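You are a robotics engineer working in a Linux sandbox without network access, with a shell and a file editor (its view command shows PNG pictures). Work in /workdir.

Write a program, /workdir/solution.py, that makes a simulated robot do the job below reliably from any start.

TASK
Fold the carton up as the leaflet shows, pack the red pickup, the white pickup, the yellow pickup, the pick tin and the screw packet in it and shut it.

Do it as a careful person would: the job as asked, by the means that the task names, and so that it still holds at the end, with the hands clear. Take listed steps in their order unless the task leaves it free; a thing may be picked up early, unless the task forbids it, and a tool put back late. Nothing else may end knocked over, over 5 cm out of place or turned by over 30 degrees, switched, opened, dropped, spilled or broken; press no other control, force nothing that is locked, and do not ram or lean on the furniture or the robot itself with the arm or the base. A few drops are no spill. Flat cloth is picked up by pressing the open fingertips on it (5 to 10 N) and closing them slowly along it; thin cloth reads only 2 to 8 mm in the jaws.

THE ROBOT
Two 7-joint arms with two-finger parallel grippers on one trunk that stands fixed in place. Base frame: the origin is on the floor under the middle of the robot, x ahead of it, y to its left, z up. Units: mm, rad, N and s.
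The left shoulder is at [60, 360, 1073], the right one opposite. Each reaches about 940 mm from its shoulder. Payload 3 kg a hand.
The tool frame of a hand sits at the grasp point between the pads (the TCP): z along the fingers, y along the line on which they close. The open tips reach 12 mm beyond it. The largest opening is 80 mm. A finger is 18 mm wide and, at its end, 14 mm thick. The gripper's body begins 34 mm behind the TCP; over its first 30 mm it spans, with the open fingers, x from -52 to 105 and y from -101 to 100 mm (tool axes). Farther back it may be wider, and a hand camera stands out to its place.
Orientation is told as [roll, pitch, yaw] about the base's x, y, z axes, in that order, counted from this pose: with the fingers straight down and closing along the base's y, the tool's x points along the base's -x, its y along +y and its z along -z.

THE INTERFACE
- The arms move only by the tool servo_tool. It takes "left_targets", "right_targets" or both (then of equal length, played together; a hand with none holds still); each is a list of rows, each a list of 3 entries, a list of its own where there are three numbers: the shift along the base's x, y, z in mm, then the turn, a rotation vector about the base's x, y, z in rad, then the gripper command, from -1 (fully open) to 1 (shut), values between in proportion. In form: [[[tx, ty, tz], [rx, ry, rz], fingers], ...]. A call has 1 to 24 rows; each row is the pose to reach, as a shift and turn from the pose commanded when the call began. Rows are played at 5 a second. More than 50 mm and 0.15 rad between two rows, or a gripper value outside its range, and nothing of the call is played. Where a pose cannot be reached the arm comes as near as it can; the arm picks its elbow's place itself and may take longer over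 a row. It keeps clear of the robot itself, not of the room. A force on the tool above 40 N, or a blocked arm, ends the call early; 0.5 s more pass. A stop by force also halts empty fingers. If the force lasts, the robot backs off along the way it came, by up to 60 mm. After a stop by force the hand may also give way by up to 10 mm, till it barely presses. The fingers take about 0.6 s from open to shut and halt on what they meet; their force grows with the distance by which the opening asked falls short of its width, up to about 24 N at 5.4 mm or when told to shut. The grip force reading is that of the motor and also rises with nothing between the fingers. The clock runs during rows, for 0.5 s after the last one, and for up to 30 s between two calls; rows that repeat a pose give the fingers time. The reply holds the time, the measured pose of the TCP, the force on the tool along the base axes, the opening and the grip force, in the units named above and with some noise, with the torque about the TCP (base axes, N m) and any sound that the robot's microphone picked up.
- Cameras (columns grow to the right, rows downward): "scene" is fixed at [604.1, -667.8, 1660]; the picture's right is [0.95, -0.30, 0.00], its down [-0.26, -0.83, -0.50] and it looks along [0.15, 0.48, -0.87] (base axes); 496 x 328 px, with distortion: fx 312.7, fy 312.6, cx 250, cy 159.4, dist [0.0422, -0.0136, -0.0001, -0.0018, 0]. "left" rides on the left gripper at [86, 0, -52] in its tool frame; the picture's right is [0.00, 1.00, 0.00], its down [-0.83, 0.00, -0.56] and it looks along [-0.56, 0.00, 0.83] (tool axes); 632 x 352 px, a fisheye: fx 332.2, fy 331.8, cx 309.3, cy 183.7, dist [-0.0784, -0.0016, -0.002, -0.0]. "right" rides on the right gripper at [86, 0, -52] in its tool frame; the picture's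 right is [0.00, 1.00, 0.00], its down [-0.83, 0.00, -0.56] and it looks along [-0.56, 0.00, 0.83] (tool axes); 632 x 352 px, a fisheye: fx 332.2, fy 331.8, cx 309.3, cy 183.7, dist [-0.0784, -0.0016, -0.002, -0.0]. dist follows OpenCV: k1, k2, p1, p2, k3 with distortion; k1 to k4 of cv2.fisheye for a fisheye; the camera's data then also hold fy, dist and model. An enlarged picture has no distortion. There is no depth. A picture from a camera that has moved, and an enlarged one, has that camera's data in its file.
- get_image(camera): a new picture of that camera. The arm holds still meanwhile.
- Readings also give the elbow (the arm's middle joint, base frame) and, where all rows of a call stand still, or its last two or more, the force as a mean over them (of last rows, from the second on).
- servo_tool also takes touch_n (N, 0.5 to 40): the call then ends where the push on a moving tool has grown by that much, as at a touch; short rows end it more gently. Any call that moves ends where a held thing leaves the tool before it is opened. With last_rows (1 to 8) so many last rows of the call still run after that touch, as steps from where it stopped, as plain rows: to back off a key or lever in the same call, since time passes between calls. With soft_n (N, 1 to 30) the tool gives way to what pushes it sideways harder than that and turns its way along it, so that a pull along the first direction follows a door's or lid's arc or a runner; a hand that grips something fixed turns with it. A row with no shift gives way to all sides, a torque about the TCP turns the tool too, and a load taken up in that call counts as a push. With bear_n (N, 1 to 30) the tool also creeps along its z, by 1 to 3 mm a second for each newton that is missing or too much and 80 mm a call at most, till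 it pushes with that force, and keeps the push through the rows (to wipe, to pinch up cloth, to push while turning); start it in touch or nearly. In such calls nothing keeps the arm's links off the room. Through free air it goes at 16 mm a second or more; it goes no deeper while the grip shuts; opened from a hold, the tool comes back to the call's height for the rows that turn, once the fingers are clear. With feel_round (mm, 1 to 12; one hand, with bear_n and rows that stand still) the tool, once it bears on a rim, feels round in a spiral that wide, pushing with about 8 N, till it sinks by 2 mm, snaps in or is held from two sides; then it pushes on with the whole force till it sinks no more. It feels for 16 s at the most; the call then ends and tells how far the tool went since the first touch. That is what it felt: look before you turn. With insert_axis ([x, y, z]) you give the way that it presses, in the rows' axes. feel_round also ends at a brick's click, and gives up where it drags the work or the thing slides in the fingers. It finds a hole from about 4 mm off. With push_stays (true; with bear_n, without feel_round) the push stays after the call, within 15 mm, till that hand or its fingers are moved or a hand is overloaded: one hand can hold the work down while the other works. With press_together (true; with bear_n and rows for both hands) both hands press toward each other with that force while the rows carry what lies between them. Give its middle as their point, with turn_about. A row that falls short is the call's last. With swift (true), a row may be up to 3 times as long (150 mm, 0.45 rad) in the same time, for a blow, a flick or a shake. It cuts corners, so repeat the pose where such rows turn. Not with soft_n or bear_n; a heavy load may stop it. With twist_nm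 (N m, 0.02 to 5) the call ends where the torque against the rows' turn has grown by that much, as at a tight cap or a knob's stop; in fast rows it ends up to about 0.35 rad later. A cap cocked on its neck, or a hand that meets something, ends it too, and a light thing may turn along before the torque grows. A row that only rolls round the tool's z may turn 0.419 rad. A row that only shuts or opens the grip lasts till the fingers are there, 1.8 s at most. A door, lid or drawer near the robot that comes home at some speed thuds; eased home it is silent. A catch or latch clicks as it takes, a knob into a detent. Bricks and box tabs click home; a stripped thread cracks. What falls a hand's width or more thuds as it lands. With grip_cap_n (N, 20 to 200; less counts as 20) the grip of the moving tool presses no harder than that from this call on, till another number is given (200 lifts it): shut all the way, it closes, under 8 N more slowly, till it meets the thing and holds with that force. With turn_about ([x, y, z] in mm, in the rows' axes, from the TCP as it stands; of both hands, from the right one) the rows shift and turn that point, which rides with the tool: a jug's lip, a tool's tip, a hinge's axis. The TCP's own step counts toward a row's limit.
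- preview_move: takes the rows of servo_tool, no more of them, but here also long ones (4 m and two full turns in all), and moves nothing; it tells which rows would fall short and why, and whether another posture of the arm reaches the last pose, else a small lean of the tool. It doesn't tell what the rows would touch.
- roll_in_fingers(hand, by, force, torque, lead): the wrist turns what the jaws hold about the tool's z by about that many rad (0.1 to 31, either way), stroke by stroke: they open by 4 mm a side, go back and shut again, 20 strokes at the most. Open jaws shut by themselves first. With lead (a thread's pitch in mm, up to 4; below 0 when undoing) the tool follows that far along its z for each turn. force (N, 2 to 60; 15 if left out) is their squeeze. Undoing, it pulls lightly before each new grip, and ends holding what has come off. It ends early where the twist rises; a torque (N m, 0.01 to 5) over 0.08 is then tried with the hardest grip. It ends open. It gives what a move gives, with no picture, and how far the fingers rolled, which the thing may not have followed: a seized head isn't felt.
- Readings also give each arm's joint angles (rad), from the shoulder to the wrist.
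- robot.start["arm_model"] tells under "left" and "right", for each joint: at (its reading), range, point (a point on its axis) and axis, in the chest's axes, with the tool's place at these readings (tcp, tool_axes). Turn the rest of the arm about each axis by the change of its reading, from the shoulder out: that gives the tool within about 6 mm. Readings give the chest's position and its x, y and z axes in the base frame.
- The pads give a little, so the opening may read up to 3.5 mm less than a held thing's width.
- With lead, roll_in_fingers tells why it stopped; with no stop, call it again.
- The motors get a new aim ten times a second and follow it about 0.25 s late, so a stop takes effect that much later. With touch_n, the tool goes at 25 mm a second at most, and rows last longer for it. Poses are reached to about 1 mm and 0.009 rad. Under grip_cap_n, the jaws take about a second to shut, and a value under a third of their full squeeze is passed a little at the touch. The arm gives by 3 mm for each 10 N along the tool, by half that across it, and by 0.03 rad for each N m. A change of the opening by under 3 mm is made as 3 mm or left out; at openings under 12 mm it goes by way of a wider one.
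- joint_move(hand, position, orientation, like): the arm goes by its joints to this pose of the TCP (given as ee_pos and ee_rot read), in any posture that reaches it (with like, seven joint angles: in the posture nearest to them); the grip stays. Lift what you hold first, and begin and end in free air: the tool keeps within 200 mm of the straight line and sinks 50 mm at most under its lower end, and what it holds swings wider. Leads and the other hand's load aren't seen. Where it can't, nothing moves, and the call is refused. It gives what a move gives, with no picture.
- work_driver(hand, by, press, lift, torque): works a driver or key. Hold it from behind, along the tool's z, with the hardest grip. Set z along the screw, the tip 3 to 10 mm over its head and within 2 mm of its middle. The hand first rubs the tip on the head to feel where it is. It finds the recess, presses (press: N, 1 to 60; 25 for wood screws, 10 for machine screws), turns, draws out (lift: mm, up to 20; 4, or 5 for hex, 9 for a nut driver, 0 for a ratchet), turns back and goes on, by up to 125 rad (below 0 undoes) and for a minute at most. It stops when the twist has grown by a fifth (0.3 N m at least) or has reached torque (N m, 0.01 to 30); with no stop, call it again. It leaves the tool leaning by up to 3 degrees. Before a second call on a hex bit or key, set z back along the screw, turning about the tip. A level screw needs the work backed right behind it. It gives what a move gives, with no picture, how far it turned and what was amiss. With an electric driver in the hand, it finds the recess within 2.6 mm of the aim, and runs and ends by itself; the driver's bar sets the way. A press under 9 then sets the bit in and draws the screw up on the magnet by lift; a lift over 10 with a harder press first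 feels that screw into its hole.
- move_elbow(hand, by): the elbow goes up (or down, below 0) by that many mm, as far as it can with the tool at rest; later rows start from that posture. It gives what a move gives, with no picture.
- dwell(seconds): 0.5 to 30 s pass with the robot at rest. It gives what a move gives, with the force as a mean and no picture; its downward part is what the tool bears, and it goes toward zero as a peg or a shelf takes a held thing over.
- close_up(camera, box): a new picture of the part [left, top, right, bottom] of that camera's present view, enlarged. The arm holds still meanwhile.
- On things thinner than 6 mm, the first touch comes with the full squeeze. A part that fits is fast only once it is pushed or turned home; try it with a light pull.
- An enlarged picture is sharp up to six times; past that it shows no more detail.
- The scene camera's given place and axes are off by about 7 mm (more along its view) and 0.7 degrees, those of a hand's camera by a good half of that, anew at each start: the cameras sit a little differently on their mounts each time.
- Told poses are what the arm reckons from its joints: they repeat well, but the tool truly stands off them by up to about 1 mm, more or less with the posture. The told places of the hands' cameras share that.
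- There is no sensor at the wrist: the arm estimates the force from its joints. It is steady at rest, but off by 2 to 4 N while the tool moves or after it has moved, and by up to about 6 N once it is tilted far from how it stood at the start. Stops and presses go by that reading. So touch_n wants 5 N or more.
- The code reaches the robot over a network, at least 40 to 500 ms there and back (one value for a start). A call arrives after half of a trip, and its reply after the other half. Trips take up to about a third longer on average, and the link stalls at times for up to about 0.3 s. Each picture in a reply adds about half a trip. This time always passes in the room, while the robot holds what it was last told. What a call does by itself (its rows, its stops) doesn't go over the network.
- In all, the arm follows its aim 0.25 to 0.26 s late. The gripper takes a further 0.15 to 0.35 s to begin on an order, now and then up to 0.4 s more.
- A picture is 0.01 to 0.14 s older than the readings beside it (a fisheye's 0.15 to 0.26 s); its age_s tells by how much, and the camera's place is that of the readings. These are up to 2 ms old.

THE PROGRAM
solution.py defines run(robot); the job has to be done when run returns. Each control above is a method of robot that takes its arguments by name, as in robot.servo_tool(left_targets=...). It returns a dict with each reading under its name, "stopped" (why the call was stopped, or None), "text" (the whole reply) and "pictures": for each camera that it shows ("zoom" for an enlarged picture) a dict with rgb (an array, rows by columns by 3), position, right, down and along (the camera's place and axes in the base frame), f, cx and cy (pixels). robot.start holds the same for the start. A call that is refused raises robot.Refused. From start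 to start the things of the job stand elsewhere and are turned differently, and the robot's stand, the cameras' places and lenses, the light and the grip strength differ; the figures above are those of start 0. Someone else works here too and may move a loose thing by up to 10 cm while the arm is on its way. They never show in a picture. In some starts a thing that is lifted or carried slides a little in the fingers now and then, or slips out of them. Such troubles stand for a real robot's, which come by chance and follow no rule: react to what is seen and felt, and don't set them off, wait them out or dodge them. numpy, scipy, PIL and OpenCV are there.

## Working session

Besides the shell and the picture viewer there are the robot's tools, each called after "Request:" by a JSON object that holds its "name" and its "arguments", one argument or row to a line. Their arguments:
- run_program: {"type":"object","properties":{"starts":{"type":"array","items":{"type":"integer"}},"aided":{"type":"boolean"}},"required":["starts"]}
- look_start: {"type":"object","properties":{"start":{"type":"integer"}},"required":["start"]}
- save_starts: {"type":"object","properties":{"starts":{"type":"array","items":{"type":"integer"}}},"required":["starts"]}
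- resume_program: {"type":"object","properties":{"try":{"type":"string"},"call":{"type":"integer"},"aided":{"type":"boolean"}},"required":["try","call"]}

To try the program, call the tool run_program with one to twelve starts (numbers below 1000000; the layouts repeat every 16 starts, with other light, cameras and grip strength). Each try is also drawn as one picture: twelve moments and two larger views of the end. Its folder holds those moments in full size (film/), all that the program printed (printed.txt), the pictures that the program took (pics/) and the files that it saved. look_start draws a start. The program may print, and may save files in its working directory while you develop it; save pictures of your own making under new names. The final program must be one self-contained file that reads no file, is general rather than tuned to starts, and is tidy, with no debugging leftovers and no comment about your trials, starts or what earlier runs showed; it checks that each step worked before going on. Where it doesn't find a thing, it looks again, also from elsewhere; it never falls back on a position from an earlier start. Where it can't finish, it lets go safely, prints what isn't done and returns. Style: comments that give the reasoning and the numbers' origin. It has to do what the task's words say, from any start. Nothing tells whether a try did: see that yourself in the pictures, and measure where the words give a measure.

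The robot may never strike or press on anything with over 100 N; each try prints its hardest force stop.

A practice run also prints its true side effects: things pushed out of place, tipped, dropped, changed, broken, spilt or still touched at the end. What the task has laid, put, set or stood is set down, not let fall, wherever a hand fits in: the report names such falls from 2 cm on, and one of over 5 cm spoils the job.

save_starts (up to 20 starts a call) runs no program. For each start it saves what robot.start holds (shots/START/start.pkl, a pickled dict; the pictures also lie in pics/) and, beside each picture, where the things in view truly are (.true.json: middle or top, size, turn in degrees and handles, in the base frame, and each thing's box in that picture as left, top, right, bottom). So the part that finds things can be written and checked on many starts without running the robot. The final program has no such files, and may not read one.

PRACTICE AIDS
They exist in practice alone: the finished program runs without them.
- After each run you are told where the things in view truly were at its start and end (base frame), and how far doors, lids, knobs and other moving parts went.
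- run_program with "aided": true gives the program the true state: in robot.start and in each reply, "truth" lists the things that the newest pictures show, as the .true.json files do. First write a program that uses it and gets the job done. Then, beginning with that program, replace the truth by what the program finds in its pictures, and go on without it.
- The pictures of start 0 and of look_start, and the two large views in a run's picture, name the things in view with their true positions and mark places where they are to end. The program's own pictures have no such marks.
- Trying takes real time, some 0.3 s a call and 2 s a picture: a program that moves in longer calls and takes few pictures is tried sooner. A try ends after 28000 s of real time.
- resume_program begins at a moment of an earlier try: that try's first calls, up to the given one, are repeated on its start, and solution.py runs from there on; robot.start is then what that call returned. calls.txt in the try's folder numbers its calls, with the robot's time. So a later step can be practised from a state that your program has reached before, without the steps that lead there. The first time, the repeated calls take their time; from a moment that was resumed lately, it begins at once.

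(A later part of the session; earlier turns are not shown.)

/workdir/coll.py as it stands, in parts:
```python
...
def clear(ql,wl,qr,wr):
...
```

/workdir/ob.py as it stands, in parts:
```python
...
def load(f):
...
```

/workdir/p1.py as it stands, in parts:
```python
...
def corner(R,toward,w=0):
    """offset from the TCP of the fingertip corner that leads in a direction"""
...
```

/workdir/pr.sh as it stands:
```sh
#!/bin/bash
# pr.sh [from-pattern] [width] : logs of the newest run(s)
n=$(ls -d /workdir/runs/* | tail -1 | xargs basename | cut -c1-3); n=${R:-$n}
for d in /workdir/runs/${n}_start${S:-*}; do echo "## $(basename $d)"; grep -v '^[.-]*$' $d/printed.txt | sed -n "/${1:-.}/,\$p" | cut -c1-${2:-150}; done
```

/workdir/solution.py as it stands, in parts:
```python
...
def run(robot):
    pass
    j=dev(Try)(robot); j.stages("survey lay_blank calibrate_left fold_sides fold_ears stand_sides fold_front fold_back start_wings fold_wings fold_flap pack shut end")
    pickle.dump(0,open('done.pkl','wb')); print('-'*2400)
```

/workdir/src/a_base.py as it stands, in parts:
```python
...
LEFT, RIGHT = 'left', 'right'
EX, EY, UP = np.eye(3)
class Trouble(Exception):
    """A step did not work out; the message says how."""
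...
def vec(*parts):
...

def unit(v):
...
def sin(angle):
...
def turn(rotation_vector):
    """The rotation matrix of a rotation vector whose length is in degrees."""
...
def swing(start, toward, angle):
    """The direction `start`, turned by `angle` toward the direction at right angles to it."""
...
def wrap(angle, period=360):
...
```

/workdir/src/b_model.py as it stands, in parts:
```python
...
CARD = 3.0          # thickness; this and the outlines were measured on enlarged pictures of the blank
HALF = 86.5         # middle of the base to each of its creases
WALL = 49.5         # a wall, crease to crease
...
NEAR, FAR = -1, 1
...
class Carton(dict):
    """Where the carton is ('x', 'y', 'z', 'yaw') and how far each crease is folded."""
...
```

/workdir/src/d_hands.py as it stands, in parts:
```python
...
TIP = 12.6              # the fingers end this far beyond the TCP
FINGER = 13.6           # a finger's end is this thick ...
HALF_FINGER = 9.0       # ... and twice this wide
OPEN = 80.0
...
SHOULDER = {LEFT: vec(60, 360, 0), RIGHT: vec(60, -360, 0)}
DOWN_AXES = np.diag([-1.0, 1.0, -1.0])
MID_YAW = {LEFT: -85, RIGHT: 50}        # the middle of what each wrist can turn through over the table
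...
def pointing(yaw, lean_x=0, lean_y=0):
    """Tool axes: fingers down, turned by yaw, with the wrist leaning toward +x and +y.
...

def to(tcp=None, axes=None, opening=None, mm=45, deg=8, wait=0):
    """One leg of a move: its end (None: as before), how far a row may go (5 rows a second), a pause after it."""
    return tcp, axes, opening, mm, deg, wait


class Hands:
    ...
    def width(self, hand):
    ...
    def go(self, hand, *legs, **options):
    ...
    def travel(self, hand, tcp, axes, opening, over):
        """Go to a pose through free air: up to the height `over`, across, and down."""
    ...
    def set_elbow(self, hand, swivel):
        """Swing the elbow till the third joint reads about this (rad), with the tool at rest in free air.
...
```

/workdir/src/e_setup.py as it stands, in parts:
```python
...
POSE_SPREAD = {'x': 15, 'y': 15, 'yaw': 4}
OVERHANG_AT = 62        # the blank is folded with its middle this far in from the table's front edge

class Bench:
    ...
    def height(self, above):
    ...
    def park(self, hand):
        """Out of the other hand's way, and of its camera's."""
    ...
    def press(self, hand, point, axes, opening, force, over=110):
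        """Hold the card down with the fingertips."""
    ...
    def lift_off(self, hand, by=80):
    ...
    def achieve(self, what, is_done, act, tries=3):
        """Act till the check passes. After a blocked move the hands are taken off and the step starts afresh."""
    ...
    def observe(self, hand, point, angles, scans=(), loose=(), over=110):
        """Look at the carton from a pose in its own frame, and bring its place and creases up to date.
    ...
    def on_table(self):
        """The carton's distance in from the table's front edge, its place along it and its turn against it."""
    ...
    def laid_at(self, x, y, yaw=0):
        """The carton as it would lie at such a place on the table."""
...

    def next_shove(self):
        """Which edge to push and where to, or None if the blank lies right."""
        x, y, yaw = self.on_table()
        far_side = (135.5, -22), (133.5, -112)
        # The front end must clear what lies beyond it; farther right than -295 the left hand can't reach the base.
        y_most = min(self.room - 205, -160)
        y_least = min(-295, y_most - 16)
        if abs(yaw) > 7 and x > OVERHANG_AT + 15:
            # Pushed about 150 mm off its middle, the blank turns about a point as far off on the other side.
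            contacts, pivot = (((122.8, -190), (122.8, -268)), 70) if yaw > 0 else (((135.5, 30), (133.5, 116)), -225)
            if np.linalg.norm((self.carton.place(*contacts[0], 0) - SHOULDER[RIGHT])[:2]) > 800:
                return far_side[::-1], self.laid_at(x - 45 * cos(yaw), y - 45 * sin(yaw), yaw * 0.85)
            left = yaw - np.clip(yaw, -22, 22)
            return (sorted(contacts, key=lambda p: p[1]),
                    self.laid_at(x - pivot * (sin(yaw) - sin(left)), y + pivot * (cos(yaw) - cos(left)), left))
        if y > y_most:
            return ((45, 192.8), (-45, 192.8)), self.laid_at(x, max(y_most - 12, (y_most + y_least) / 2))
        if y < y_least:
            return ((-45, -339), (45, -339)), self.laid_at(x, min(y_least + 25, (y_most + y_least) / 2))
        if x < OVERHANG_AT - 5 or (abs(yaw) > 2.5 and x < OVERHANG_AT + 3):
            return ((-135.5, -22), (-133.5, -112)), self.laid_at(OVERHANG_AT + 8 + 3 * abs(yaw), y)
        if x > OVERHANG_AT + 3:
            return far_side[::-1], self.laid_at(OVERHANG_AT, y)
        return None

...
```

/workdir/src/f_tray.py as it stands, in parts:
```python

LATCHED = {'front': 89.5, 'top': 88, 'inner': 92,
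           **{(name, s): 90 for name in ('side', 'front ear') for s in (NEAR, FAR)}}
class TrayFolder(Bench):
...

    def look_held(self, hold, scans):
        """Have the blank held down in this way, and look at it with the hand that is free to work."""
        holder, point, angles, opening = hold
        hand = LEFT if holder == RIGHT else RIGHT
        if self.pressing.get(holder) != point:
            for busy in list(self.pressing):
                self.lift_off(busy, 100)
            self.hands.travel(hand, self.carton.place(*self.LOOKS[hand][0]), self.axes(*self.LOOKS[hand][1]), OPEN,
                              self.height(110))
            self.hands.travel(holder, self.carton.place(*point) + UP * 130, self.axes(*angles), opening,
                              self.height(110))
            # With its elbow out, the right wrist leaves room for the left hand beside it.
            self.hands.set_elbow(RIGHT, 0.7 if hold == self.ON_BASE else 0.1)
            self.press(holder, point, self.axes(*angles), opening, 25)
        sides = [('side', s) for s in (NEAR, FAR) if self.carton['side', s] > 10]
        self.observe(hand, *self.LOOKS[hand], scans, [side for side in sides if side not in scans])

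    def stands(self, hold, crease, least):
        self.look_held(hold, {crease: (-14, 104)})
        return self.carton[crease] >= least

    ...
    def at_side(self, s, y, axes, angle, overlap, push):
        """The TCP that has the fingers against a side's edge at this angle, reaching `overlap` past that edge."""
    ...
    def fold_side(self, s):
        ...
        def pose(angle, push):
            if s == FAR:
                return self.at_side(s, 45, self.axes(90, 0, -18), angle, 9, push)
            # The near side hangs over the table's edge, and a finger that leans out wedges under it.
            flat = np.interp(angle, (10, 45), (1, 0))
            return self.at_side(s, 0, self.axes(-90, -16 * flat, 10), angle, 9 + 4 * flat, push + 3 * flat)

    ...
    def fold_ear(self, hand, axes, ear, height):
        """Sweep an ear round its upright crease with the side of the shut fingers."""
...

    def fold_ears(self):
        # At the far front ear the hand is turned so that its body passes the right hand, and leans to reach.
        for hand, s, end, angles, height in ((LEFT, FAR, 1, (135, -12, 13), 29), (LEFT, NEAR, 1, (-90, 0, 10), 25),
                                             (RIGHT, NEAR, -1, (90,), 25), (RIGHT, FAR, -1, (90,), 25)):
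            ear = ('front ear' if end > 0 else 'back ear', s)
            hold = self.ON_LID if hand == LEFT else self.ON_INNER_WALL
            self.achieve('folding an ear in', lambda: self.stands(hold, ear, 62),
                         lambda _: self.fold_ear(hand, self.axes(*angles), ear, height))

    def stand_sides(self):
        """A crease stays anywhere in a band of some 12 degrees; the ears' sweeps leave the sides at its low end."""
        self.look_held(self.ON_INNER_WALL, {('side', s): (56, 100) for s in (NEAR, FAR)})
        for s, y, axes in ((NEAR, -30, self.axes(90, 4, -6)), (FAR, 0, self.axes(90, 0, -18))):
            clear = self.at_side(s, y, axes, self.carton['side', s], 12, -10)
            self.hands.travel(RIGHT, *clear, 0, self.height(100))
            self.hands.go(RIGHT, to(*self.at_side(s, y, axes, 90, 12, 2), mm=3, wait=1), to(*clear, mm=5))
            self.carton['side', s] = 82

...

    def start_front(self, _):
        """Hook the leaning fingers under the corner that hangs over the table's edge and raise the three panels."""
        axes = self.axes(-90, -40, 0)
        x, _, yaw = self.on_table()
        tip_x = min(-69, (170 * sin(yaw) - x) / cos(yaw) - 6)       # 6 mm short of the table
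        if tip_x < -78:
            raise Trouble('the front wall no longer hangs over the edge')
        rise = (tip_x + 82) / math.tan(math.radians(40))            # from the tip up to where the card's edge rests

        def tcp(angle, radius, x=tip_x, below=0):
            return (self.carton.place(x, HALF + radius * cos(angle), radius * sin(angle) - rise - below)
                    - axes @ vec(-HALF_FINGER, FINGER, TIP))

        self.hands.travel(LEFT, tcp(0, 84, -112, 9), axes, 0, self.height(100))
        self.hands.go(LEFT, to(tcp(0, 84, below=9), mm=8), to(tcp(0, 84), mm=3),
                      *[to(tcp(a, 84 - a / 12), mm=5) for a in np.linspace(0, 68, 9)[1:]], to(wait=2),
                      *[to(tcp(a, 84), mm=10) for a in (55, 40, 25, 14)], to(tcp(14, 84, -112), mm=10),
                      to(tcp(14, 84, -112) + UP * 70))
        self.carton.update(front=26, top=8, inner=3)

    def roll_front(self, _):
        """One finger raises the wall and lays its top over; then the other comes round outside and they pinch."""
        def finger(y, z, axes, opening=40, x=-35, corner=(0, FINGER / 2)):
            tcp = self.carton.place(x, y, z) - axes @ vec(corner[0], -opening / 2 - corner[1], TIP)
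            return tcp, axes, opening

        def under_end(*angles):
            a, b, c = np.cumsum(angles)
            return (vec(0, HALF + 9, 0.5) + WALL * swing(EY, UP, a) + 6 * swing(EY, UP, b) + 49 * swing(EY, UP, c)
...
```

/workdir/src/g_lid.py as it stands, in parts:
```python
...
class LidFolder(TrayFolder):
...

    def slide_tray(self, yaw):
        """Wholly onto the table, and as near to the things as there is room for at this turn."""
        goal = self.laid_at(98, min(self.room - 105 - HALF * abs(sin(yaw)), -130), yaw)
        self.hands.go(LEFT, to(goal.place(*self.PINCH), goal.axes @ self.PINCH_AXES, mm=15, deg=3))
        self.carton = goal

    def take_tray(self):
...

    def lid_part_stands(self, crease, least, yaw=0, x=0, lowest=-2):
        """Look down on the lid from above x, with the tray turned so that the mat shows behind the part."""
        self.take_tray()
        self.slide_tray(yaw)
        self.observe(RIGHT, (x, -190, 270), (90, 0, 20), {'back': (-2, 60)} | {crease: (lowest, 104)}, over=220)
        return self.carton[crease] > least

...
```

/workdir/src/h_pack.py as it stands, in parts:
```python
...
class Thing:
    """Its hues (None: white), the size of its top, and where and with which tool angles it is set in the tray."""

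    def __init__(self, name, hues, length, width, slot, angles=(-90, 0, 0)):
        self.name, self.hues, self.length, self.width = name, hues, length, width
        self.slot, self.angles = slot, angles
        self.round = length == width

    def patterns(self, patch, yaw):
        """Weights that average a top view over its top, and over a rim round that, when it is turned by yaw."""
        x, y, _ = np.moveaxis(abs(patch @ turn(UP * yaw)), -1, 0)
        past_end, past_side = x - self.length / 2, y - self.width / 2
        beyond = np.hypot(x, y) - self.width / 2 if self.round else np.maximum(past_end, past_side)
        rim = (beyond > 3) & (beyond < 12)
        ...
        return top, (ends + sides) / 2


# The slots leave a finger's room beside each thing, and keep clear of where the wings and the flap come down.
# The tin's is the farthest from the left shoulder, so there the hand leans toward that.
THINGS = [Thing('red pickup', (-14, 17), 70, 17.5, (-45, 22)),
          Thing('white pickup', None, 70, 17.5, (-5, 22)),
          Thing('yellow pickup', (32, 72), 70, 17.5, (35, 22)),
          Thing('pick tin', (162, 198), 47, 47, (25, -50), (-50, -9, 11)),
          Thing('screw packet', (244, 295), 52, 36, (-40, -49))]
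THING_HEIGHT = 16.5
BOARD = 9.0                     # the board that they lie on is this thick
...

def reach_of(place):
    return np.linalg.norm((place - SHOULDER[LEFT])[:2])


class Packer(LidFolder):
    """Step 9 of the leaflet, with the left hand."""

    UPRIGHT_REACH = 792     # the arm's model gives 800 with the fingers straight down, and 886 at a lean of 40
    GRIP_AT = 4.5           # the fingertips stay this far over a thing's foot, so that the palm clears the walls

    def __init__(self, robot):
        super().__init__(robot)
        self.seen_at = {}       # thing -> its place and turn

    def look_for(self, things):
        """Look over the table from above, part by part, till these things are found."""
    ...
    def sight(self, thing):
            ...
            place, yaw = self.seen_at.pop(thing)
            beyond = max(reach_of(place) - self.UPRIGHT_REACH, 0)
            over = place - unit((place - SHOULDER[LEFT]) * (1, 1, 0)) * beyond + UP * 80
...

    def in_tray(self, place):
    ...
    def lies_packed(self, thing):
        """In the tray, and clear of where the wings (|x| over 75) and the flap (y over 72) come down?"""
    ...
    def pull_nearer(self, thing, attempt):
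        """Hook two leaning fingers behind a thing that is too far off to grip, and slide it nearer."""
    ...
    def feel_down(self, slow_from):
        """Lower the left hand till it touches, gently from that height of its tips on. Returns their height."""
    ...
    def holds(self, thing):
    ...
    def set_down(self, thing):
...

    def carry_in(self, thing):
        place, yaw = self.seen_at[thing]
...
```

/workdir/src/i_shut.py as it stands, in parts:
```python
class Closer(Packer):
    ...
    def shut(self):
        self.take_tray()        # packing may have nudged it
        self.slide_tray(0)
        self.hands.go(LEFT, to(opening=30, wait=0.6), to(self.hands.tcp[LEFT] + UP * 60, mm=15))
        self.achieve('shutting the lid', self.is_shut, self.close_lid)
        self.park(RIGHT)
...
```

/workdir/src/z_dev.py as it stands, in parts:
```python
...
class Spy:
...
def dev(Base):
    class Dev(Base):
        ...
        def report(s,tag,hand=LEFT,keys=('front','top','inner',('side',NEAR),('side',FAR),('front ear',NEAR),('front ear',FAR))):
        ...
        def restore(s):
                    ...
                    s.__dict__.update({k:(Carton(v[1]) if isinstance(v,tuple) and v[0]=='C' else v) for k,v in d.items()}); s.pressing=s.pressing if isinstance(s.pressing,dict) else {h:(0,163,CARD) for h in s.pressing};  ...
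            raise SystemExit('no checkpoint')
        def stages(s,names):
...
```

```bash
cd /workdir; for s in 2 3 4 5 12; do echo "start $s: $(sed -n '/== lay_blank/,/== fold_front/p' runs/081_start$s/printed.txt | grep -E '^  see|^==' | awk '/^==/{printf "| %s: ", substr($2,1,8); next}{printf "%s,%s,%s ", $4,$5,$6}')"; done; python - <<'E'
import glob,pickle,numpy as np
for f in sorted(glob.glob('/workdir/runs/*/ckpt.pkl')):
    D=pickle.load(open(f,'rb')); ks=sorted(D); s=f.split('start')[1].split('/')[0]
    first={}
    import json
    for g in glob.glob(f'/workdir/shots/{s}/pics/*.true.json'):
        T=json.load(open(g)); T=T if isinstance(T,list) else T.get('things',T)
        for t in T: first[t['name']]=t
    for k in ks:
        st=D[k][0].get('stage'); tr=D[k][5]
        if st in('shut','end') and f>'/workdir/runs/077': continue
        for n,t in tr.items():
            if n in first and 'centre' in first[n] and (not n.startswith('carton') or (n=='carton' and st=='lay_blank')):
                d=np.linalg.norm(np.array(t['centre'][:2])-first[n]['centre'][:2])
                if d>6: print(f[14:-9],st,n,round(d)); first.pop(n)
E
```

```text
start 2: | lay_blan: 692,-172,22.2 649,-188,19.0 619,-189,1.8 593,-190,0.5 | calibrat: | fold_sid: 594,-191,0.5 591,-192,0.1 590,-190,-0.3 590,-191,-0.2 590,-192,-0.0 597,-192,-1.7 | fold_ear: 597,-193,-1.6 594,-193,-0.4 594,-193,-0.5 594,-193,-0.6 592,-192,-0.6 592,-193,-0.4 592,-191,-0.7 592,-193,-0.6 | stand_si: 592,-193,-0.7 | fold_fro: 
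start 3: | lay_blan: 741,-175,-7.1 696,-170,-6.0 590,-168,-0.1 | calibrat: | fold_sid: 590,-169,-0.1 587,-169,-0.8 587,-167,-0.7 586,-169,-0.9 587,-167,-1.2 593,-168,-2.6 | fold_ear: 593,-168,-2.5 590,-168,-1.0 590,-168,-1.2 590,-168,-1.2 588,-169,-0.8 588,-169,-0.8 587,-169,-0.9 587,-170,-0.9 | stand_si: 587,-170,-0.9 | fold_fro: 
start 4: | lay_blan: 731,-166,16.2 687,-177,13.8 664,-178,1.2 592,-178,0.1 | calibrat: | fold_sid: 592,-178,-0.1 590,-179,-0.7 589,-177,-0.7 589,-179,-0.6 590,-177,-0.6 597,-178,-2.6 | fold_ear: 597,-178,-2.5 596,-179,-1.9 596,-179,-1.9 595,-179,-1.9 594,-180,-1.8 594,-180,-1.7 594,-180,-1.8 594,-181,-1.8 | stand_si: 594,-181,-1.8 | fold_fro: 
start 5: | lay_blan: 710,-220,-8.4 666,-214,-7.6 635,-214,-1.3 592,-212,-0.9 | calibrat: | fold_sid: 592,-212,-1.0 590,-213,-1.5 590,-212,-1.5 589,-213,-1.5 589,-212,-1.6 596,-213,-3.1 | fold_ear: 595,-212,-3.1 592,-213,-1.7 592,-213,-1.8 592,-213,-1.8 591,-214,-1.6 591,-214,-1.6 591,-214,-1.6 591,-215,-1.7 | stand_si: 591,-215,-1.7 | fold_fro: 
start 12: | lay_blan: 715,-216,1.7 591,-216,0.1 | calibrat: | fold_sid: 591,-216,0.1 588,-217,-0.4 588,-216,-0.4 588,-217,-0.5 588,-217,-0.7 595,-218,-2.6 | fold_ear: 595,-218,-2.5 593,-218,-1.7 593,-218,-1.7 593,-218,-1.8 592,-219,-1.4 592,-219,-1.4 592,-218,-1.5 592,-219,-1.4 | stand_si: 592,-219,-1.4 | fold_fro: 
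079_start10 last red pickup 223
079_start10 last white pickup 247
079_start10 last yellow pickup 273
079_start10 last pick tin 361
079_start10 last screw packet 451
```

```bash
cd /workdir; cp -r src src_081
python - <<'E'
import re
def sub(f,a,b,n=1):
    s=open(f).read(); assert s.count(a)>=1,(f,a); open(f,'w').write(s.replace(a,b) if n==0 else s.replace(a,b,n))
# hands
sub('src/d_hands.py','''def to(tcp=None''','''def reach_of(place):
    """How far a place is from the left shoulder, as seen from above."""
    return np.linalg.norm((place - SHOULDER[LEFT])[:2])


def lean_to_reach(place, least=0):
    """The lean toward the left shoulder that gets the fingers down to this place, by the arm's model."""
    lean = np.interp(reach_of(place), (UPRIGHT_REACH, 836, 869), (0, 15, 30))
    return unit((SHOULDER[LEFT] - place)[:2]) * max(lean, least)


def to(tcp=None''')
sub('src/d_hands.py','''DOWN_AXES = np''','''UPRIGHT_REACH = 792     # at table height with the fingers straight down, by the arm's model, with 8 mm to spare
DOWN_AXES = np''')
# setup
sub('src/e_setup.py','''    def next_shove(self):''','''    def folding_range(self):
        """Where along the table the blank may lie to be folded."""
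        # Its front end must clear what lies beyond it, and the far front ear (128, 130) be in the left hand's reach.
        y_most = min(self.room - 205, -160)
        ahead = self.front['x'] + OVERHANG_AT + 128 - SHOULDER[LEFT][0]
        return min(SHOULDER[LEFT][1] - 130 - math.sqrt(max(835 ** 2 - ahead ** 2, 0)), y_most - 16), y_most

    def next_shove(self):''')
sub('src/e_setup.py','''        # The front end must clear what lies beyond it; farther right than -295 the left hand can't reach the base.
        y_most = min(self.room - 205, -160)
        y_least = min(-295, y_most - 16)
''','''        y_least, y_most = self.folding_range()
''')
# tray
s=open('src/f_tray.py').read()
a=s.index('    def look_held'); b=s.index('    def stands(')
s=s[:a]+'''    def lies_astray(self):
        """Too far in for a finger to get under the front's corner, too far out to be held, or out of its range?"""
        x, y, yaw = self.on_table()
        y_least, y_most = self.folding_range()
        return not (53 < x - 170 * sin(yaw) < 70 and abs(yaw) < 6 and y_least - 12 < y < y_most + 10)

    def put_back(self):
        """Take the half-folded blank by its far side and slide it back to its place."""
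        pinch, goal = (HALF + 2, 0, 36), self.laid_at(OVERHANG_AT, np.mean(self.folding_range()))
        self.park(LEFT)
        self.hands.travel(RIGHT, self.carton.place(*pinch) + UP * 35, self.axes(90), 34, self.height(110))
        self.hands.go(RIGHT, to(self.carton.place(*pinch), mm=12), to(opening=0, wait=0.8),
                      to(goal.place(*pinch), goal.axes @ pointing(90), mm=10, deg=3), to(opening=24, wait=0.6),
                      to(goal.place(*pinch) + UP * 60))
        self.carton = goal

    def look_held(self, hold, scans):
        """Have the blank held down in this way, and look at it with the hand that is free to work."""
        holder, point, angles, opening = hold
        hand = LEFT if holder == RIGHT else RIGHT

        def look():
            sides = [('side', s) for s in (NEAR, FAR) if self.carton['side', s] > 10]
            self.observe(hand, *self.LOOKS[hand], scans, [side for side in sides if side not in scans])

        if self.pressing.get(holder) != point:
            for busy in list(self.pressing):
                self.lift_off(busy, 100)
            for _ in range(3):      # while nothing holds it, it may be moved
                self.hands.travel(hand, self.carton.place(*self.LOOKS[hand][0]), self.axes(*self.LOOKS[hand][1]),
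                                  OPEN, self.height(110))
                self.hands.travel(holder, self.carton.place(*point) + UP * 130, self.axes(*angles), opening,
                                  self.height(110))
                look()
                if self.carton['side', FAR] < 60 or not self.lies_astray():
                    break
                self.put_back()
            # With its elbow out, the right wrist leaves room for the left hand beside it.
            self.hands.set_elbow(RIGHT, 0.7 if hold == self.ON_BASE else 0.1)
            self.press(holder, point, self.axes(*angles), opening, 25)
        look()

'''+s[b:]
s=s.replace("return self.at_side(s, 0, self.axes(-90, -16 * flat, 10)","return self.at_side(s, -35, self.axes(-90, -16 * flat, 10)")
a=s.index('    def fold_ears'); b=s.index('    def stand_sides')
s=s[:a]+'''    def fold_ears(self):
        def sweep(hand, ear):
            if hand == RIGHT:
                self.fold_ear(hand, self.axes(90), ear, 25)
            elif ear[1] == NEAR:
                self.fold_ear(hand, self.axes(-90, 0, 10), ear, 25)
            else:       # here the hand is turned so that its body passes the right hand, and leans to reach
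                lean = lean_to_reach(self.carton.place(128, 130, 0), least=17)
                self.fold_ear(hand, pointing(self.carton['yaw'] + 135, *lean), ear, 29)

        for hand, hold, name, sides in ((LEFT, self.ON_LID, 'front ear', (FAR, NEAR)),
                                        (RIGHT, self.ON_INNER_WALL, 'back ear', (NEAR, FAR))):
            for ear in [(name, s) for s in sides]:
                self.achieve('folding an ear in', lambda: self.stands(hold, ear, 62), lambda _: sweep(hand, ear))

'''+s[b:]
s=s.replace("def start_front(self, _):","def start_front(self):")
a=s.index('    def roll_front')
s=s[:a]+'''    def inner_finger(self, y, z, axes, opening=40, x=-35, corner=(0, FINGER / 2)):
        """The left hand with the tip of the finger that goes inside the tray at this point."""
        return self.carton.place(x, y, z) - axes @ vec(corner[0], -opening / 2 - corner[1], TIP), axes, opening

    def lay_top_over(self):
        """One finger raises the wall and lays its top over; then the hand turns, so that the other is outside."""
        def under_end(*angles):
            a, b, c = np.cumsum(angles)
            return (vec(0, HALF + 9, 0.5) + WALL * swing(EY, UP, a) + 6 * swing(EY, UP, b) + 49 * swing(EY, UP, c)
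                    + CARD / 2 * swing(EY, UP, c - 90) - 10 * swing(EY, UP, max(c, 90)))[1:]

        finger, axes = self.inner_finger, self.axes(-90, -11, 10)
        now = [self.carton[name] for name in CHAIN]
        stages = [now] + [k for k in ((35, 22, 8), (49, 30, 10), (60, 30, 10), (70, 30, 8), (80, 28, 8), (87, 28, 8))
                          if sum(k) > sum(now) + 5]
        y, z = under_end(*now)
        self.hands.travel(LEFT, *finger(y + 10, z, axes), self.height(130))
        self.hands.go(LEFT, *[to(*finger(*under_end(*k), axes), mm=5) for k in stages])
        self.report('curl')
        # Pressed close to its creases, the wall's top bears on the ears and so draws the sides upright.
        self.hands.go(LEFT, *[to(*finger(y, z, axes), mm=4) for y, z in ((67, 77), (66, 66), (66, 57), (66, 49))])
        self.report(49)
        self.carton.update(SPRUNG, inner=5)
        pivot = dict(x=-42, corner=(HALF_FINGER, FINGER))
        self.hands.go(LEFT, to(*finger(60, 50, axes, **pivot), mm=4), to(*finger(43, 52, axes, **pivot), mm=4))
        self.lift_off(RIGHT, 20)
        self.hands.go(RIGHT, to(self.carton.place(20, -120, 150)))
        self.hands.go(LEFT, *[to(*finger(43, 52, self.axes(-90 * t, -8 - 3 * t, 10 * t * t), **pivot), mm=8, deg=6)
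                              for t in np.linspace(1, 0, 10)])
        self.report('pivot')

    def catch_curl(self):
        """A roll that has sprung open is taken between the fingers again, from along the wall, and stood up."""
        def pose(angle, height):
            outside = vec(0, HALF, CARD / 2) + height * swing(EY, UP, angle) + 8 * swing(EY, UP, angle - 90)
            axes = self.axes(0, -5, min(90 - angle, 25))
            return self.carton.place(*(outside - EX * 33)) - axes @ vec(0, 22, TIP), axes, 44

        now = self.carton['front']
        self.hands.travel(LEFT, *pose(now - 4, 90), self.height(130))
        self.hands.go(LEFT, to(*pose(now - 4, 42), mm=6))
        self.report('caught')
        for a in np.linspace(now, 96, 7):
            self.hands.go(LEFT, to(*pose(a, 42), mm=3, deg=3))
            self.report(f'up {a:.0f}')
        self.lift_off(RIGHT, 100)

    def tuck_inner(self):
        """Plough the inner wall down, pinch it to the front wall and press its tabs into their slots."""
        axes, clicks = self.axes(0, -5, 0), self.hands.clicks
        for y, z, opening in ((49, 43, 40), (49, 35, 40), (51, 28, 33), (55, 22, 28)):
            self.hands.go(LEFT, to(*self.inner_finger(y, z, axes, opening, x=-33), mm=3))
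            self.report(z)
        self.hands.go(LEFT, to(*self.inner_finger(55, 14, axes, 28, x=-33), mm=3))
        self.carton.update(LATCHED)
        tcp, _, _ = self.inner_finger(72, 11, axes, 9, x=-33)
        for _ in range(3):
            self.hands.go(LEFT, to(tcp, axes, 0, mm=3, wait=0.8))
            self.report('shut')
            for rock in (-7, 5, -7):        # rocking walks the tabs over the base; three layers of card are 9 mm
                if self.hands.width(LEFT) > 11:
                    self.hands.go(LEFT, to(axes=turn(self.carton.axes[:, 0] * rock) @ axes, deg=1.7),
                                  to(axes=axes, deg=1.7))
                    self.report(f'rock {rock}')
            # The palm has to press the wall's top while the pinch keeps the tabs over their slots. The pads would
            # bear the whole push by friction, so the hand is swayed, which lets them slip down.
            for depth, lean in ((9, -5), (12, -13), (15, 3), (17, -5)):
                self.hands.go(LEFT, to(tcp - UP * depth, self.axes(0, lean, 0), mm=2, deg=2))
                self.report(f'press {depth}')
            self.hands.go(LEFT, to(opening=13, wait=0.8))
            self.report('press more')
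            if self.hands.clicks > clicks:
                break
        self.hands.go(LEFT, to(tcp, mm=4), to(opening=40, wait=0.4), to(tcp + UP * 70, mm=25))

    def fold_front(self):
        def rolled():
            return self.carton['top'] > 40

        def latched():
            if not rolled():
                self.look_held(self.ON_BASE, dict.fromkeys(CHAIN, (0, 100)))
                return False
            self.observe(LEFT, *self.LOOKS[LEFT], {'front': (30, 94)})
            return self.carton['front'] > 70

        def go_on(_):
            if rolled():
                self.carton.update(SPRUNG, front=self.carton['front'])
                self.look_held(self.ON_LID, {'front': (30, 70)})
                self.catch_curl()
            elif self.carton['front'] > 12:
                self.lay_top_over()
            else:
                return self.start_front()
            self.tuck_inner()

        self.achieve('rolling the front wall over', latched, go_on, tries=6)
        self.carton.update(LATCHED)
'''
s=s.replace('''LATCHED = {''','''CHAIN = 'front', 'top', 'inner'
SPRUNG = {'front': 50, 'top': 54, 'inner': 58}      # as these spring back when the tabs have missed
LATCHED = {''')
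open('src/f_tray.py','w').write(s)
# lid
sub('src/g_lid.py','''    def slide_tray(self, yaw):
        """Wholly onto the table, and as near to the things as there is room for at this turn."""
        goal = self.laid_at(98, min(self.room - 105 - HALF * abs(sin(yaw)), -130), yaw)
''','''    def tray_place(self, yaw=0, inset=98):
        """Wholly on the table, and as near to the things as there is room for at this turn."""
        return self.laid_at(inset, min(self.room - 105 - HALF * abs(sin(yaw)), -130), yaw)

    def slide_tray(self, goal):
''')
sub('src/g_lid.py',"self.slide_tray(0)","self.slide_tray(self.tray_place())")
sub('src/g_lid.py',"self.slide_tray(yaw)","self.slide_tray(self.tray_place(yaw))")
sub('src/g_lid.py','''    def lid_part_stands(''','''    def leave_tray_at(self, goal):
        self.take_tray()
        self.slide_tray(goal)
        self.hands.go(LEFT, to(opening=30, wait=0.6), to(self.hands.tcp[LEFT] + UP * 60, mm=15))

    def lid_part_stands(''')
sub('src/i_shut.py','''        self.take_tray()        # packing may have nudged it
        self.slide_tray(0)
        self.hands.go(LEFT, to(opening=30, wait=0.6), to(self.hands.tcp[LEFT] + UP * 60, mm=15))
''','''        self.leave_tray_at(self.tray_place())
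''')
# pack
f='src/h_pack.py'
sub(f,'''and where and with which tool angles it is set in the tray."""

    def __init__(self, name, hues, length, width, slot, angles=(-90, 0, 0)):''','''and where and at which yaw of the hand it is set in the tray."""

    def __init__(self, name, hues, length, width, slot, yaw=-90):''')
sub(f,"self.slot, self.angles = slot, angles","self.slot, self.yaw = slot, yaw")
sub(f,"# The tin's is the farthest from the left shoulder, so there the hand leans toward that.","# The tin's is the farthest from the left shoulder, so there the hand is turned to be able to lean toward that.")
sub(f,"(25, -50), (-50, -9, 11))","(25, -50), yaw=-50)")
sub(f,'''def reach_of(place):
    return np.linalg.norm((place - SHOULDER[LEFT])[:2])


''','')
sub(f,'''    """Step 9 of the leaflet, with the left hand."""

    UPRIGHT_REACH = 792     # the arm's model gives 800 with the fingers straight down, and 886 at a lean of 40
''','''    """Step 9 of the leaflet. The left hand packs, and the right one keeps its camera on the tray."""

''')
sub(f,"self.UPRIGHT_REACH","UPRIGHT_REACH",0)
s=open(f).read()
a=s.index('    def carry_in')
s=s[:a]+'''    def packing_place(self):
        """If the table stands far off, the tray is left to overhang it a little, so that the slots are in reach."""
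        return self.tray_place(inset=np.clip(630 - self.front['x'], 72, 98))

    def tray_in_place(self):
        self.observe(RIGHT, (0, -260, 250), (90, 0, 0), {'back': (10, 60)}, over=250)
        goal = self.packing_place()
        return (np.linalg.norm(self.in_tray(goal.place(0, 0, 0))) < 15
                and abs(wrap(self.carton['yaw'] - goal['yaw'])) < 8)

    def carry_in(self, thing):
        # It is taken with the lean that its slot needs, so that it stays level all the way.
        place, yaw = self.seen_at[thing]
        upright = pointing(0, *lean_to_reach(self.carton.place(*thing.slot, 0)) @ turn(UP * thing.yaw)[:2, :2])
        axes = turn(UP * yaw) @ upright
        self.hands.travel(LEFT, vec(*place[:2], self.height(BOARD + THING_HEIGHT + TIP + 8)), axes, thing.width + 20,
                          self.height(90))
        foot = self.feel_down(BOARD + 8)
        self.report(f'foot {foot:.1f}', LEFT, ())
        if foot > BOARD + 5 + THING_HEIGHT / 3:
            raise Trouble('a finger came down on something')
        taken = self.hands.tcp[LEFT] + UP * self.GRIP_AT
        self.hands.go(LEFT, to(taken, mm=3), to(opening=0, wait=1))
        if not self.holds(thing):
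            raise Trouble('it is not in the fingers')
        self.loaded.add(LEFT)
        try:
            if not self.tray_in_place():
                raise Trouble('the tray has been moved')
            # It stays just clear of the other things as long as it can, so that it wouldn't fall far.
            # Over the wall it has 24 mm to spare, in case it has slid or tilted in the fingers.
            low, high = taken[2] + 26 - self.height(0), WALL + CARD + 24 + self.GRIP_AT + TIP
            x, y, _ = (0, 150, 0) if self.in_tray(place)[1] > 150 else self.in_tray(place)
            axes = self.carton.axes @ turn(UP * thing.yaw) @ upright
            self.hands.go(LEFT, to(taken + UP * 26, mm=8), to(self.carton.place(x, y, low), axes, mm=25),
                          to(self.carton.place(x, y, high), mm=25), to(self.carton.place(*thing.slot, high), mm=25))
        except Trouble:
            self.hands.travel(LEFT, taken, turn(UP * yaw) @ upright, 0, self.hands.tcp[LEFT][2])
            self.set_down(thing)
            raise
        if not self.holds(thing):
            self.loaded.clear()
            del self.seen_at[thing]
            raise Trouble('it slipped out of the fingers')
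        self.set_down(thing)
        self.seen_at[thing] = self.carton.place(*thing.slot, 20), wrap(self.carton['yaw'], 180) - 90

    def note(self, thing, middle):
        pass

    def pack(self):
        def is_packed(thing):
            self.achieve('standing the tray in reach', self.tray_in_place,
                         lambda _: self.leave_tray_at(self.packing_place()))
            return self.lies_packed(thing)

        def fetch(thing, attempt):
            if reach_of(self.seen_at[thing][0]) > UPRIGHT_REACH + 5:
                self.pull_nearer(thing, attempt)
            else:
                self.carry_in(thing)

        self.leave_tray_at(self.packing_place())
        self.tray_in_place()
        self.look_for(THINGS)
        # In the order named, but what has to be pulled nearer waits till the way is clear for it.
        # The second round finds what a later thing may have knocked aside.
        order = sorted(THINGS, key=lambda t: max(reach_of(self.seen_at[t][0]), UPRIGHT_REACH + 5)
                       if t in self.seen_at else np.inf)
        for thing in order * 2:
            self.achieve(f'packing the {thing.name}', lambda: is_packed(thing), lambda n: fetch(thing, n), tries=7)
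'''
open(f,'w').write(s)
# harness
sub('src/z_dev.py',"            raise SystemExit('no checkpoint')","""            D=pickle.load(open(f'/workdir/runs/{FROM[0]}/ckpt.pkl','rb')); d,*_,tr,n=[v for v in D.values() if v[0]['stage']==FROM[1]][0]
            s.spy.truth={**tr,**s.spy.truth}; s.spy.n=FROM[2]
            s.__dict__.update({k:(Carton(v[1]) if isinstance(v,tuple) and v[0]=='C' else v) for k,v in d.items()}); s.pressing={}; s.carton.update(FROM[3]); print('loosely restored'); return s.stage""")
E
CL=12 ./dr Try "fold_sides fold_ears stand_sides" "593 -165 0 120" "593 -280 0 -70" "642 -209 0 4 580" "642 -270 0 -60 580" | cut -c1-170
```

```text
  fold_sides/start_far_side clear (8, 'wrist', 'wrist') L[567. -97. 745.] R[737. -93. 850.]
  fold_sides/fold_side/travel clear (-2, 'wrist', 'wrist') L[ 470. -207.  794.] R[ 589. -317.  742.]
  fold_sides/fold_side clear (-12, 'wrist', 'wrist') L[ 530. -207.  771.] R[ 589. -317.  742.]
  look_held/look/travel clear (-1, 'wrist', 'wrist') L[593. -15. 890.] R[ 589. -317.  742.]
dry 68 calls 204 s [62, -165, 0]
  fold_sides/fold_side/travel clear (-8, 'wrist', 'wrist') L[ 470. -322.  794.] R[ 589. -431.  742.]
  fold_sides/fold_side limit left q4 [ 522. -322.  783.] [-90.   0.  10.] [ 0.9  1.3  0.1  0.7  0.   1.  -0.6]
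  fold_sides/fold_side clear (-15, 'wrist', 'wrist') L[ 530. -322.  771.] R[ 589. -431.  742.]
  look_held/look/travel clear (-8, 'wrist', 'wrist') L[ 593. -130.  890.] R[ 589. -431.  742.]
dry 68 calls 205 s [62, -280, 0]
  fold_sides/start_far_side clear (9, 'wrist', 'wrist') L[ 616. -141.  745.] R[ 786. -137.  850.]
  fold_sides/fold_side/travel clear (-1, 'wrist', 'wrist') L[ 519. -251.  794.] R[ 638. -361.  742.]
  fold_sides/fold_side clear (-11, 'wrist', 'wrist') L[ 579. -251.  771.] R[ 638. -361.  742.]
  look_held/look/travel clear (0, 'wrist', 'wrist') L[642. -59. 890.] R[ 638. -361.  742.]
dry 68 calls 204 s [62, -209, 0]
  fold_sides/fold_side/travel clear (-5, 'wrist', 'wrist') L[ 519. -312.  794.] R[ 638. -421.  742.]
  fold_sides/fold_side limit left q4 [ 538. -312.  795.] [-90.   0.  10.] [ 0.9  1.3  0.1  0.7  0.   1.  -0.7]
  fold_sides/fold_side short 27 ('left', array([ 579., -312.,  771.]), array([-90.,   0.,  10.]), array([ 0.9,  1.4,  0.1,  0.5,  0. ,  1.1, -0.7]))
  fold_sides/fold_side clear (-7, 'wrist', 'wrist') L[ 579. -312.  771.] R[ 638. -421.  742.]
  look_held/look/travel clear (-5, 'wrist', 'wrist') L[ 642. -120.  890.] R[ 638. -421.  742.]
dry 68 calls 205 s [62, -270, 0]
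```

```bash
cd /workdir; sed -i 's/return self.at_side(s, -35, self.axes(-90/return self.at_side(s, 0, self.axes(-90/' src/f_tray.py; sed -i 's/^OVERHANG_AT = 62 /OVERHANG_AT = 60 /' src/e_setup.py; CL=12 ./dr Try "fold_sides fold_ears stand_sides" "593 -165 0 120" "593 -280 0 -70" "642 -209 0 4 580" "642 -270 0 -60 580" | cut -c1-170
```

```text
  fold_sides/start_far_side clear (8, 'wrist', 'wrist') L[567. -97. 745.] R[737. -93. 850.]
dry 68 calls 204 s [62, -165, 0]
dry 68 calls 205 s [62, -280, 0]
  fold_sides/start_far_side clear (9, 'wrist', 'wrist') L[ 616. -141.  745.] R[ 786. -137.  850.]
dry 68 calls 204 s [62, -209, 0]
  fold_sides/fold_side limit left q4 [ 577. -277.  774.] [-90.   0.  10.] [ 0.8  1.3  0.1  0.7  0.   1.  -0.7]
dry 68 calls 204 s [62, -270, 0]
```

```bash
cd /workdir; sed -i 's/self.hands.travel(LEFT, taken, turn(UP \* yaw) @ upright/self.hands.travel(LEFT, taken + UP * 8, turn(UP * yaw) @ upright/' src/h_pack.py; tail -2 runs/081_start3/calls.txt; ./mk Try "fold_front end" "global FROM; FROM=('081_start3','fold_front',176,LATCHED)"; python -c "import solution"
```

```text
175 381.9 s servo_tool
176 382.0 s get_image
```

Request:
{"name": "resume_program", "arguments": {
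  "try": "081_start3",
  "call": 176,
  "aided": true
}}

```text
start 3: the program ran to its end; ended at 442 s after 39 calls; force stops 0; side effects: none; picture: runs/082_start3/film.png
truly, at the start (base frame, mm): carton middle [742.0, -175.0, 741.0], turned 173.0 degrees; red pickup middle [619.0, 231.0, 758.0], turned 77.0 degrees; carton inside top [742.0, -176.0, 743.0], turned 173.0 degrees; white pickup middle [677.0, 221.0, 758.0], turned 68.0 degrees; yellow pickup middle [734.0, 211.0, 758.0], turned 75.0 degrees; pick tin middle [791.0, 145.0, 757.0], turned 83.0 degrees; screw packet middle [815.0, 222.0, 757.0], turned 67.0 degrees; carton right side middle [632.0, -160.0, 741.0], turned to 0.0 degrees (shut 90.0, open 0.0); carton right back ear middle [618.0, -270.0, 741.0], turned to 0.0 degrees (shut 90.0, open 0.0); carton right front ear middle [646.0, -49.0, 741.0], turned to -0.0 degrees (shut 90.0, open 0.0); carton right lid wing middle [614.0, -380.0, 741.0], turned to 0.0 degrees (shut 90.0, open 0.0); carton back wall middle [728.0, -285.0, 741.0], turned to -0.0 degrees (shut 90.0, open 0.0); packing board middle [722.0, 209.0, 744.0], turned 73.0 degrees; carton front wall middle [756.0, -64.0, 741.0], turned to -0.0 degrees (shut 90.0, open 0.0); grey t-shirt middle [715.0, 456.0, 781.0], its own corners (two of the hem, then the upper outer ends) [[579.0, 500.0, 742.0], [715.0, 474.0, 741.0], [629.0, 379.0, 743.0], [645.0, 535.0, 741.0]], the middle of its top edge [854.0, 447.0, 749.0], 13% lying open; carton lid middle [715.0, -390.0, 741.0], turned to 0.0 degrees (shut 90.0, open 0.0)
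truly, at the end (base frame, mm): carton middle [587.0, -164.0, 742.0], turned 178.0 degrees; red pickup middle [619.0, 231.0, 758.0], turned 77.0 degrees; carton inside top [587.0, -166.0, 743.0], turned 178.0 degrees; white pickup middle [677.0, 221.0, 758.0], turned 68.0 degrees; yellow pickup middle [734.0, 211.0, 758.0], turned 75.0 degrees; pick tin middle [791.0, 145.0, 757.0], turned 83.0 degrees; screw packet middle [815.0, 222.0, 757.0], turned 67.0 degrees; carton wall top middle [589.0, -80.0, 791.0], turned to 80.8 degrees (shut 90.0, open 0.0); carton back wall middle [584.0, -275.0, 742.0], turned to -0.0 degrees (shut 90.0, open 0.0); carton right back ear middle [525.0, -248.0, 767.0], turned to 85.2 degrees (shut 90.0, open 0.0); carton left back ear middle [644.0, -253.0, 767.0], turned to 81.5 degrees (shut 90.0, open 0.0); carton lid middle [581.0, -381.0, 741.0], turned to 0.0 degrees (shut 90.0, open 0.0); carton front wall middle [589.0, -77.0, 766.0], turned to 89.5 degrees (shut 90.0, open 0.0); carton inner wall middle [589.0, -84.0, 767.0], turned to 98.2 degrees (shut 90.0, open 0.0); carton right front ear middle [532.0, -79.0, 767.0], turned to 89.6 degrees (shut 90.0, open 0.0); carton left front ear middle [647.0, -82.0, 767.0], turned to 89.6 degrees (shut 90.0, open 0.0)
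truly, parts that move: carton right side turns from 90 (shut) to 0 (open) degrees: 0 at the start, 0 to 141 on the way, 88.8 at the end; carton right back ear turns from 90 (shut) to 0 (open) degrees: 0 at the start, -8.6 to 138.2 on the way, 85.2 at the end; carton right front ear turns from 90 (shut) to 0 (open) degrees: -0 at the start, -8.4 to 127.8 on the way, 89.6 at the end; carton right lid wing turns from 90 (shut) to 0 (open) degrees: 0 at the start, 0 to 0 on the way, 0 at the end; carton back wall turns from 90 (shut) to 0 (open) degrees: -0 at the start, -0.5 to 1.9 on the way, -0 at the end; carton front wall turns from 90 (shut) to 0 (open) degrees: -0 at the start, -1.6 to 93.2 on the way, 89.5 at the end; carton lid turns from 90 (shut) to 0 (open) degrees: 0 at the start, 0 to 2.2 on the way, 0 at the end; carton wall top turns from 90 (shut) to 0 (open) degrees: -0 at the start, -0.6 to 98.7 on the way, 80.8 at the end
FEn90 FEf90 d 2 -0 -0
  see215 l q0.93 586 -163 -1.7 err -1.1 1.0 0.3 FR78/90
== end call 215 t441
----------------------------------------------------------------------------------------------------------------------------------------------------------------------------------------------------------------------------------------------------------------------------------------------------------------------------------------------------------------------------------------------------------------------------------------------------------------------------------------------------------------------------------------------------------------------------------------------------------------------------------------------------------------------------------------------------------------------------------------------------------------------------------------------------------------------------------------------------------------------------------------------------------------------------------------------------------------------------------------------------------------------------------------------------------------------------------------------------------------------------------------------------------------------------------------------------------------------------------------------------------------------------------------------------------------------------------------------------------------------------------------------------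--------------------------------------------------------------------------------------------------------------------------------------------------------------------------------------------------------------------------------------------------------------------------------------------------------------------------------------------------------------------------------------------------------------------------------------------------------------------------------------------------------------------------------------------------------------------------------------------------------------------------------------------------------------------------------------------------------------------------------------------------------------------------------------------------------------------------------------------------------------------------------------------------------------------------------------------------------------------------------------------------------------------------------------------------------------------------------------------
```

```bash
cd /workdir; ./pr.sh . 150; sed -i "s/print('-'\*2400)/print('-'*2400 if 0 else '')/" mk
```

```text
## 082_start3
loosely restored
== fold_front call 176 t382
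  see179 l q0.68 588 -164 -2.5 err 2.5 1.6 -0.5 FR50/52
   wound 181 ['right'] L[0.44 0.52 0.17 1.85 -0.01 0.73 -1.01] R[-1.17 0.64 1.16 2.30 -0.63 0.66 -1.10]
  see184 l q0.92 585 -164 -1.9 err -0.1 2.4 0.1 FR51/52 Sn86/81 Sf86/82
   wound 185 [] L[0.44 0.52 0.17 1.85 -0.01 0.73 -1.01] R[-0.00 0.25 0.04 2.32 0.36 0.59 -1.79]
  see190 l q0.92 585 -164 -1.8 err -0.1 2.5 0.2 FR51/52 Sn86/81 Sf86/82
   caught e[-0 -0 6] F[-4 3 11] w44 FR60 TO58 IN61 Sn81 Sf82 FEn92 FEf93 d 0 -2 -0
   up 51 e[-0 1 4] F[-4 5 8] w44 FR60 TO58 IN61 Sn81 Sf82 FEn92 FEf93 d 0 -2 -0
   up 58 e[-0 0 1] F[-0 1 1] w44 FR60 TO58 IN61 Sn81 Sf82 FEn91 FEf92 d 0 -2 -0
   up 66 e[-1 0 1] F[-1 1 0] w44 FR58 TO56 IN61 Sn81 Sf82 FEn86 FEf88 d 0 -2 -0
   up 73 e[-1 -0 1] F[-1 1 3] w44 FR64 TO55 IN61 Sn81 Sf82 FEn94 FEf95 d 0 -2 -0
   up 81 e[-0 0 2] F[-2 1 3] w44 FR71 TO55 IN61 Sn81 Sf82 FEn101 FEf103 d 0 -2 -0
   up 88 e[0 1 2] F[-3 3 4] w44 FR77 TO54 IN62 Sn92 Sf82 FEn107 FEf103 d 0 -2 -0
   up 96 e[0 1 4] F[-2 4 7] w44 FR84 TO49 IN67 Sn85 Sf82 FEn89 FEf103 d 0 -2 -0
   43 e[0 -0 1] F[-1 -1 2] w40 FR85 TO46 IN70 Sn84 Sf82 FEn89 FEf89 d 1 4 -0
   35 e[-0 -0 1] F[-1 -1 2] w40 FR86 TO54 IN72 Sn86 Sf82 FEn89 FEf89 d 0 4 -0
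   28 e[1 -0 1] F[-1 -0 4] w31 FR88 TO60 IN82 Sn86 Sf82 FEn89 FEf89 d 1 -0 -0
   22 e[0 -1 1] F[-1 -2 3] w28 FR88 TO65 IN86 Sn87 Sf82 FEn89 FEf89 d 1 -0 -0
   shut e[-0 -0 1] F[0 -2 2] w9 FR90 TO72 IN108 Sn88 Sf82 FEn90 FEf90 d 2 -0 -0
   press 9 e[0 -1 10] F[-6 4 21] w9 FR90 TO73 IN108 Sn88 Sf82 FEn90 FEf90 d 2 -0 -0
   press 12 e[1 -1 12] F[-5 3 23] w9 FR90 TO75 IN106 Sn88 Sf82 FEn90 FEf90 d 2 -0 -0
   press 15 e[2 -1 12] F[-5 3 24] w9 FR90 TO79 IN102 Sn89 Sf82 FEn90 FEf90 d 3 -0 -0
   NOTE heard: click, click
   press 17 e[2 -2 13] F[-3 2 27] w9 FR90 TO80 IN101 Sn89 Sf82 FEn90 FEf90 d 3 -1 -0
   press more e[2 -1 13] F[-2 -2 2] w13 FR90 TO80 IN99 Sn89 Sf82 FEn90 FEf90 d 2 -0 -0
  see215 l q0.93 586 -163 -1.7 err -1.1 1.0 0.3 FR78/90
== end call 215 t441
```

```bash
cd /workdir; sed -i "s/print('-'\*2400 if 0 else '')/print('-'*2400)/" mk; python - <<'E'
s=open('src/f_tray.py').read()
s=s.replace("""            self.report('press more')
""","""            self.report('press more'); print(self.hands.reading['text'][:900])
""").replace("""to(tcp + UP * 70, mm=25))

    def fold_front""","""to(tcp + UP * 70, mm=25)); self.report('off')

    def fold_front""")
open('src/f_tray.py','w').write(s)
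E
./mk Try "fold_front end" "global FROM; FROM=('081_start3','fold_front',176,LATCHED)"; grep -n "opening" src/d_hands.py | head -0
```

```text
(no output)
```

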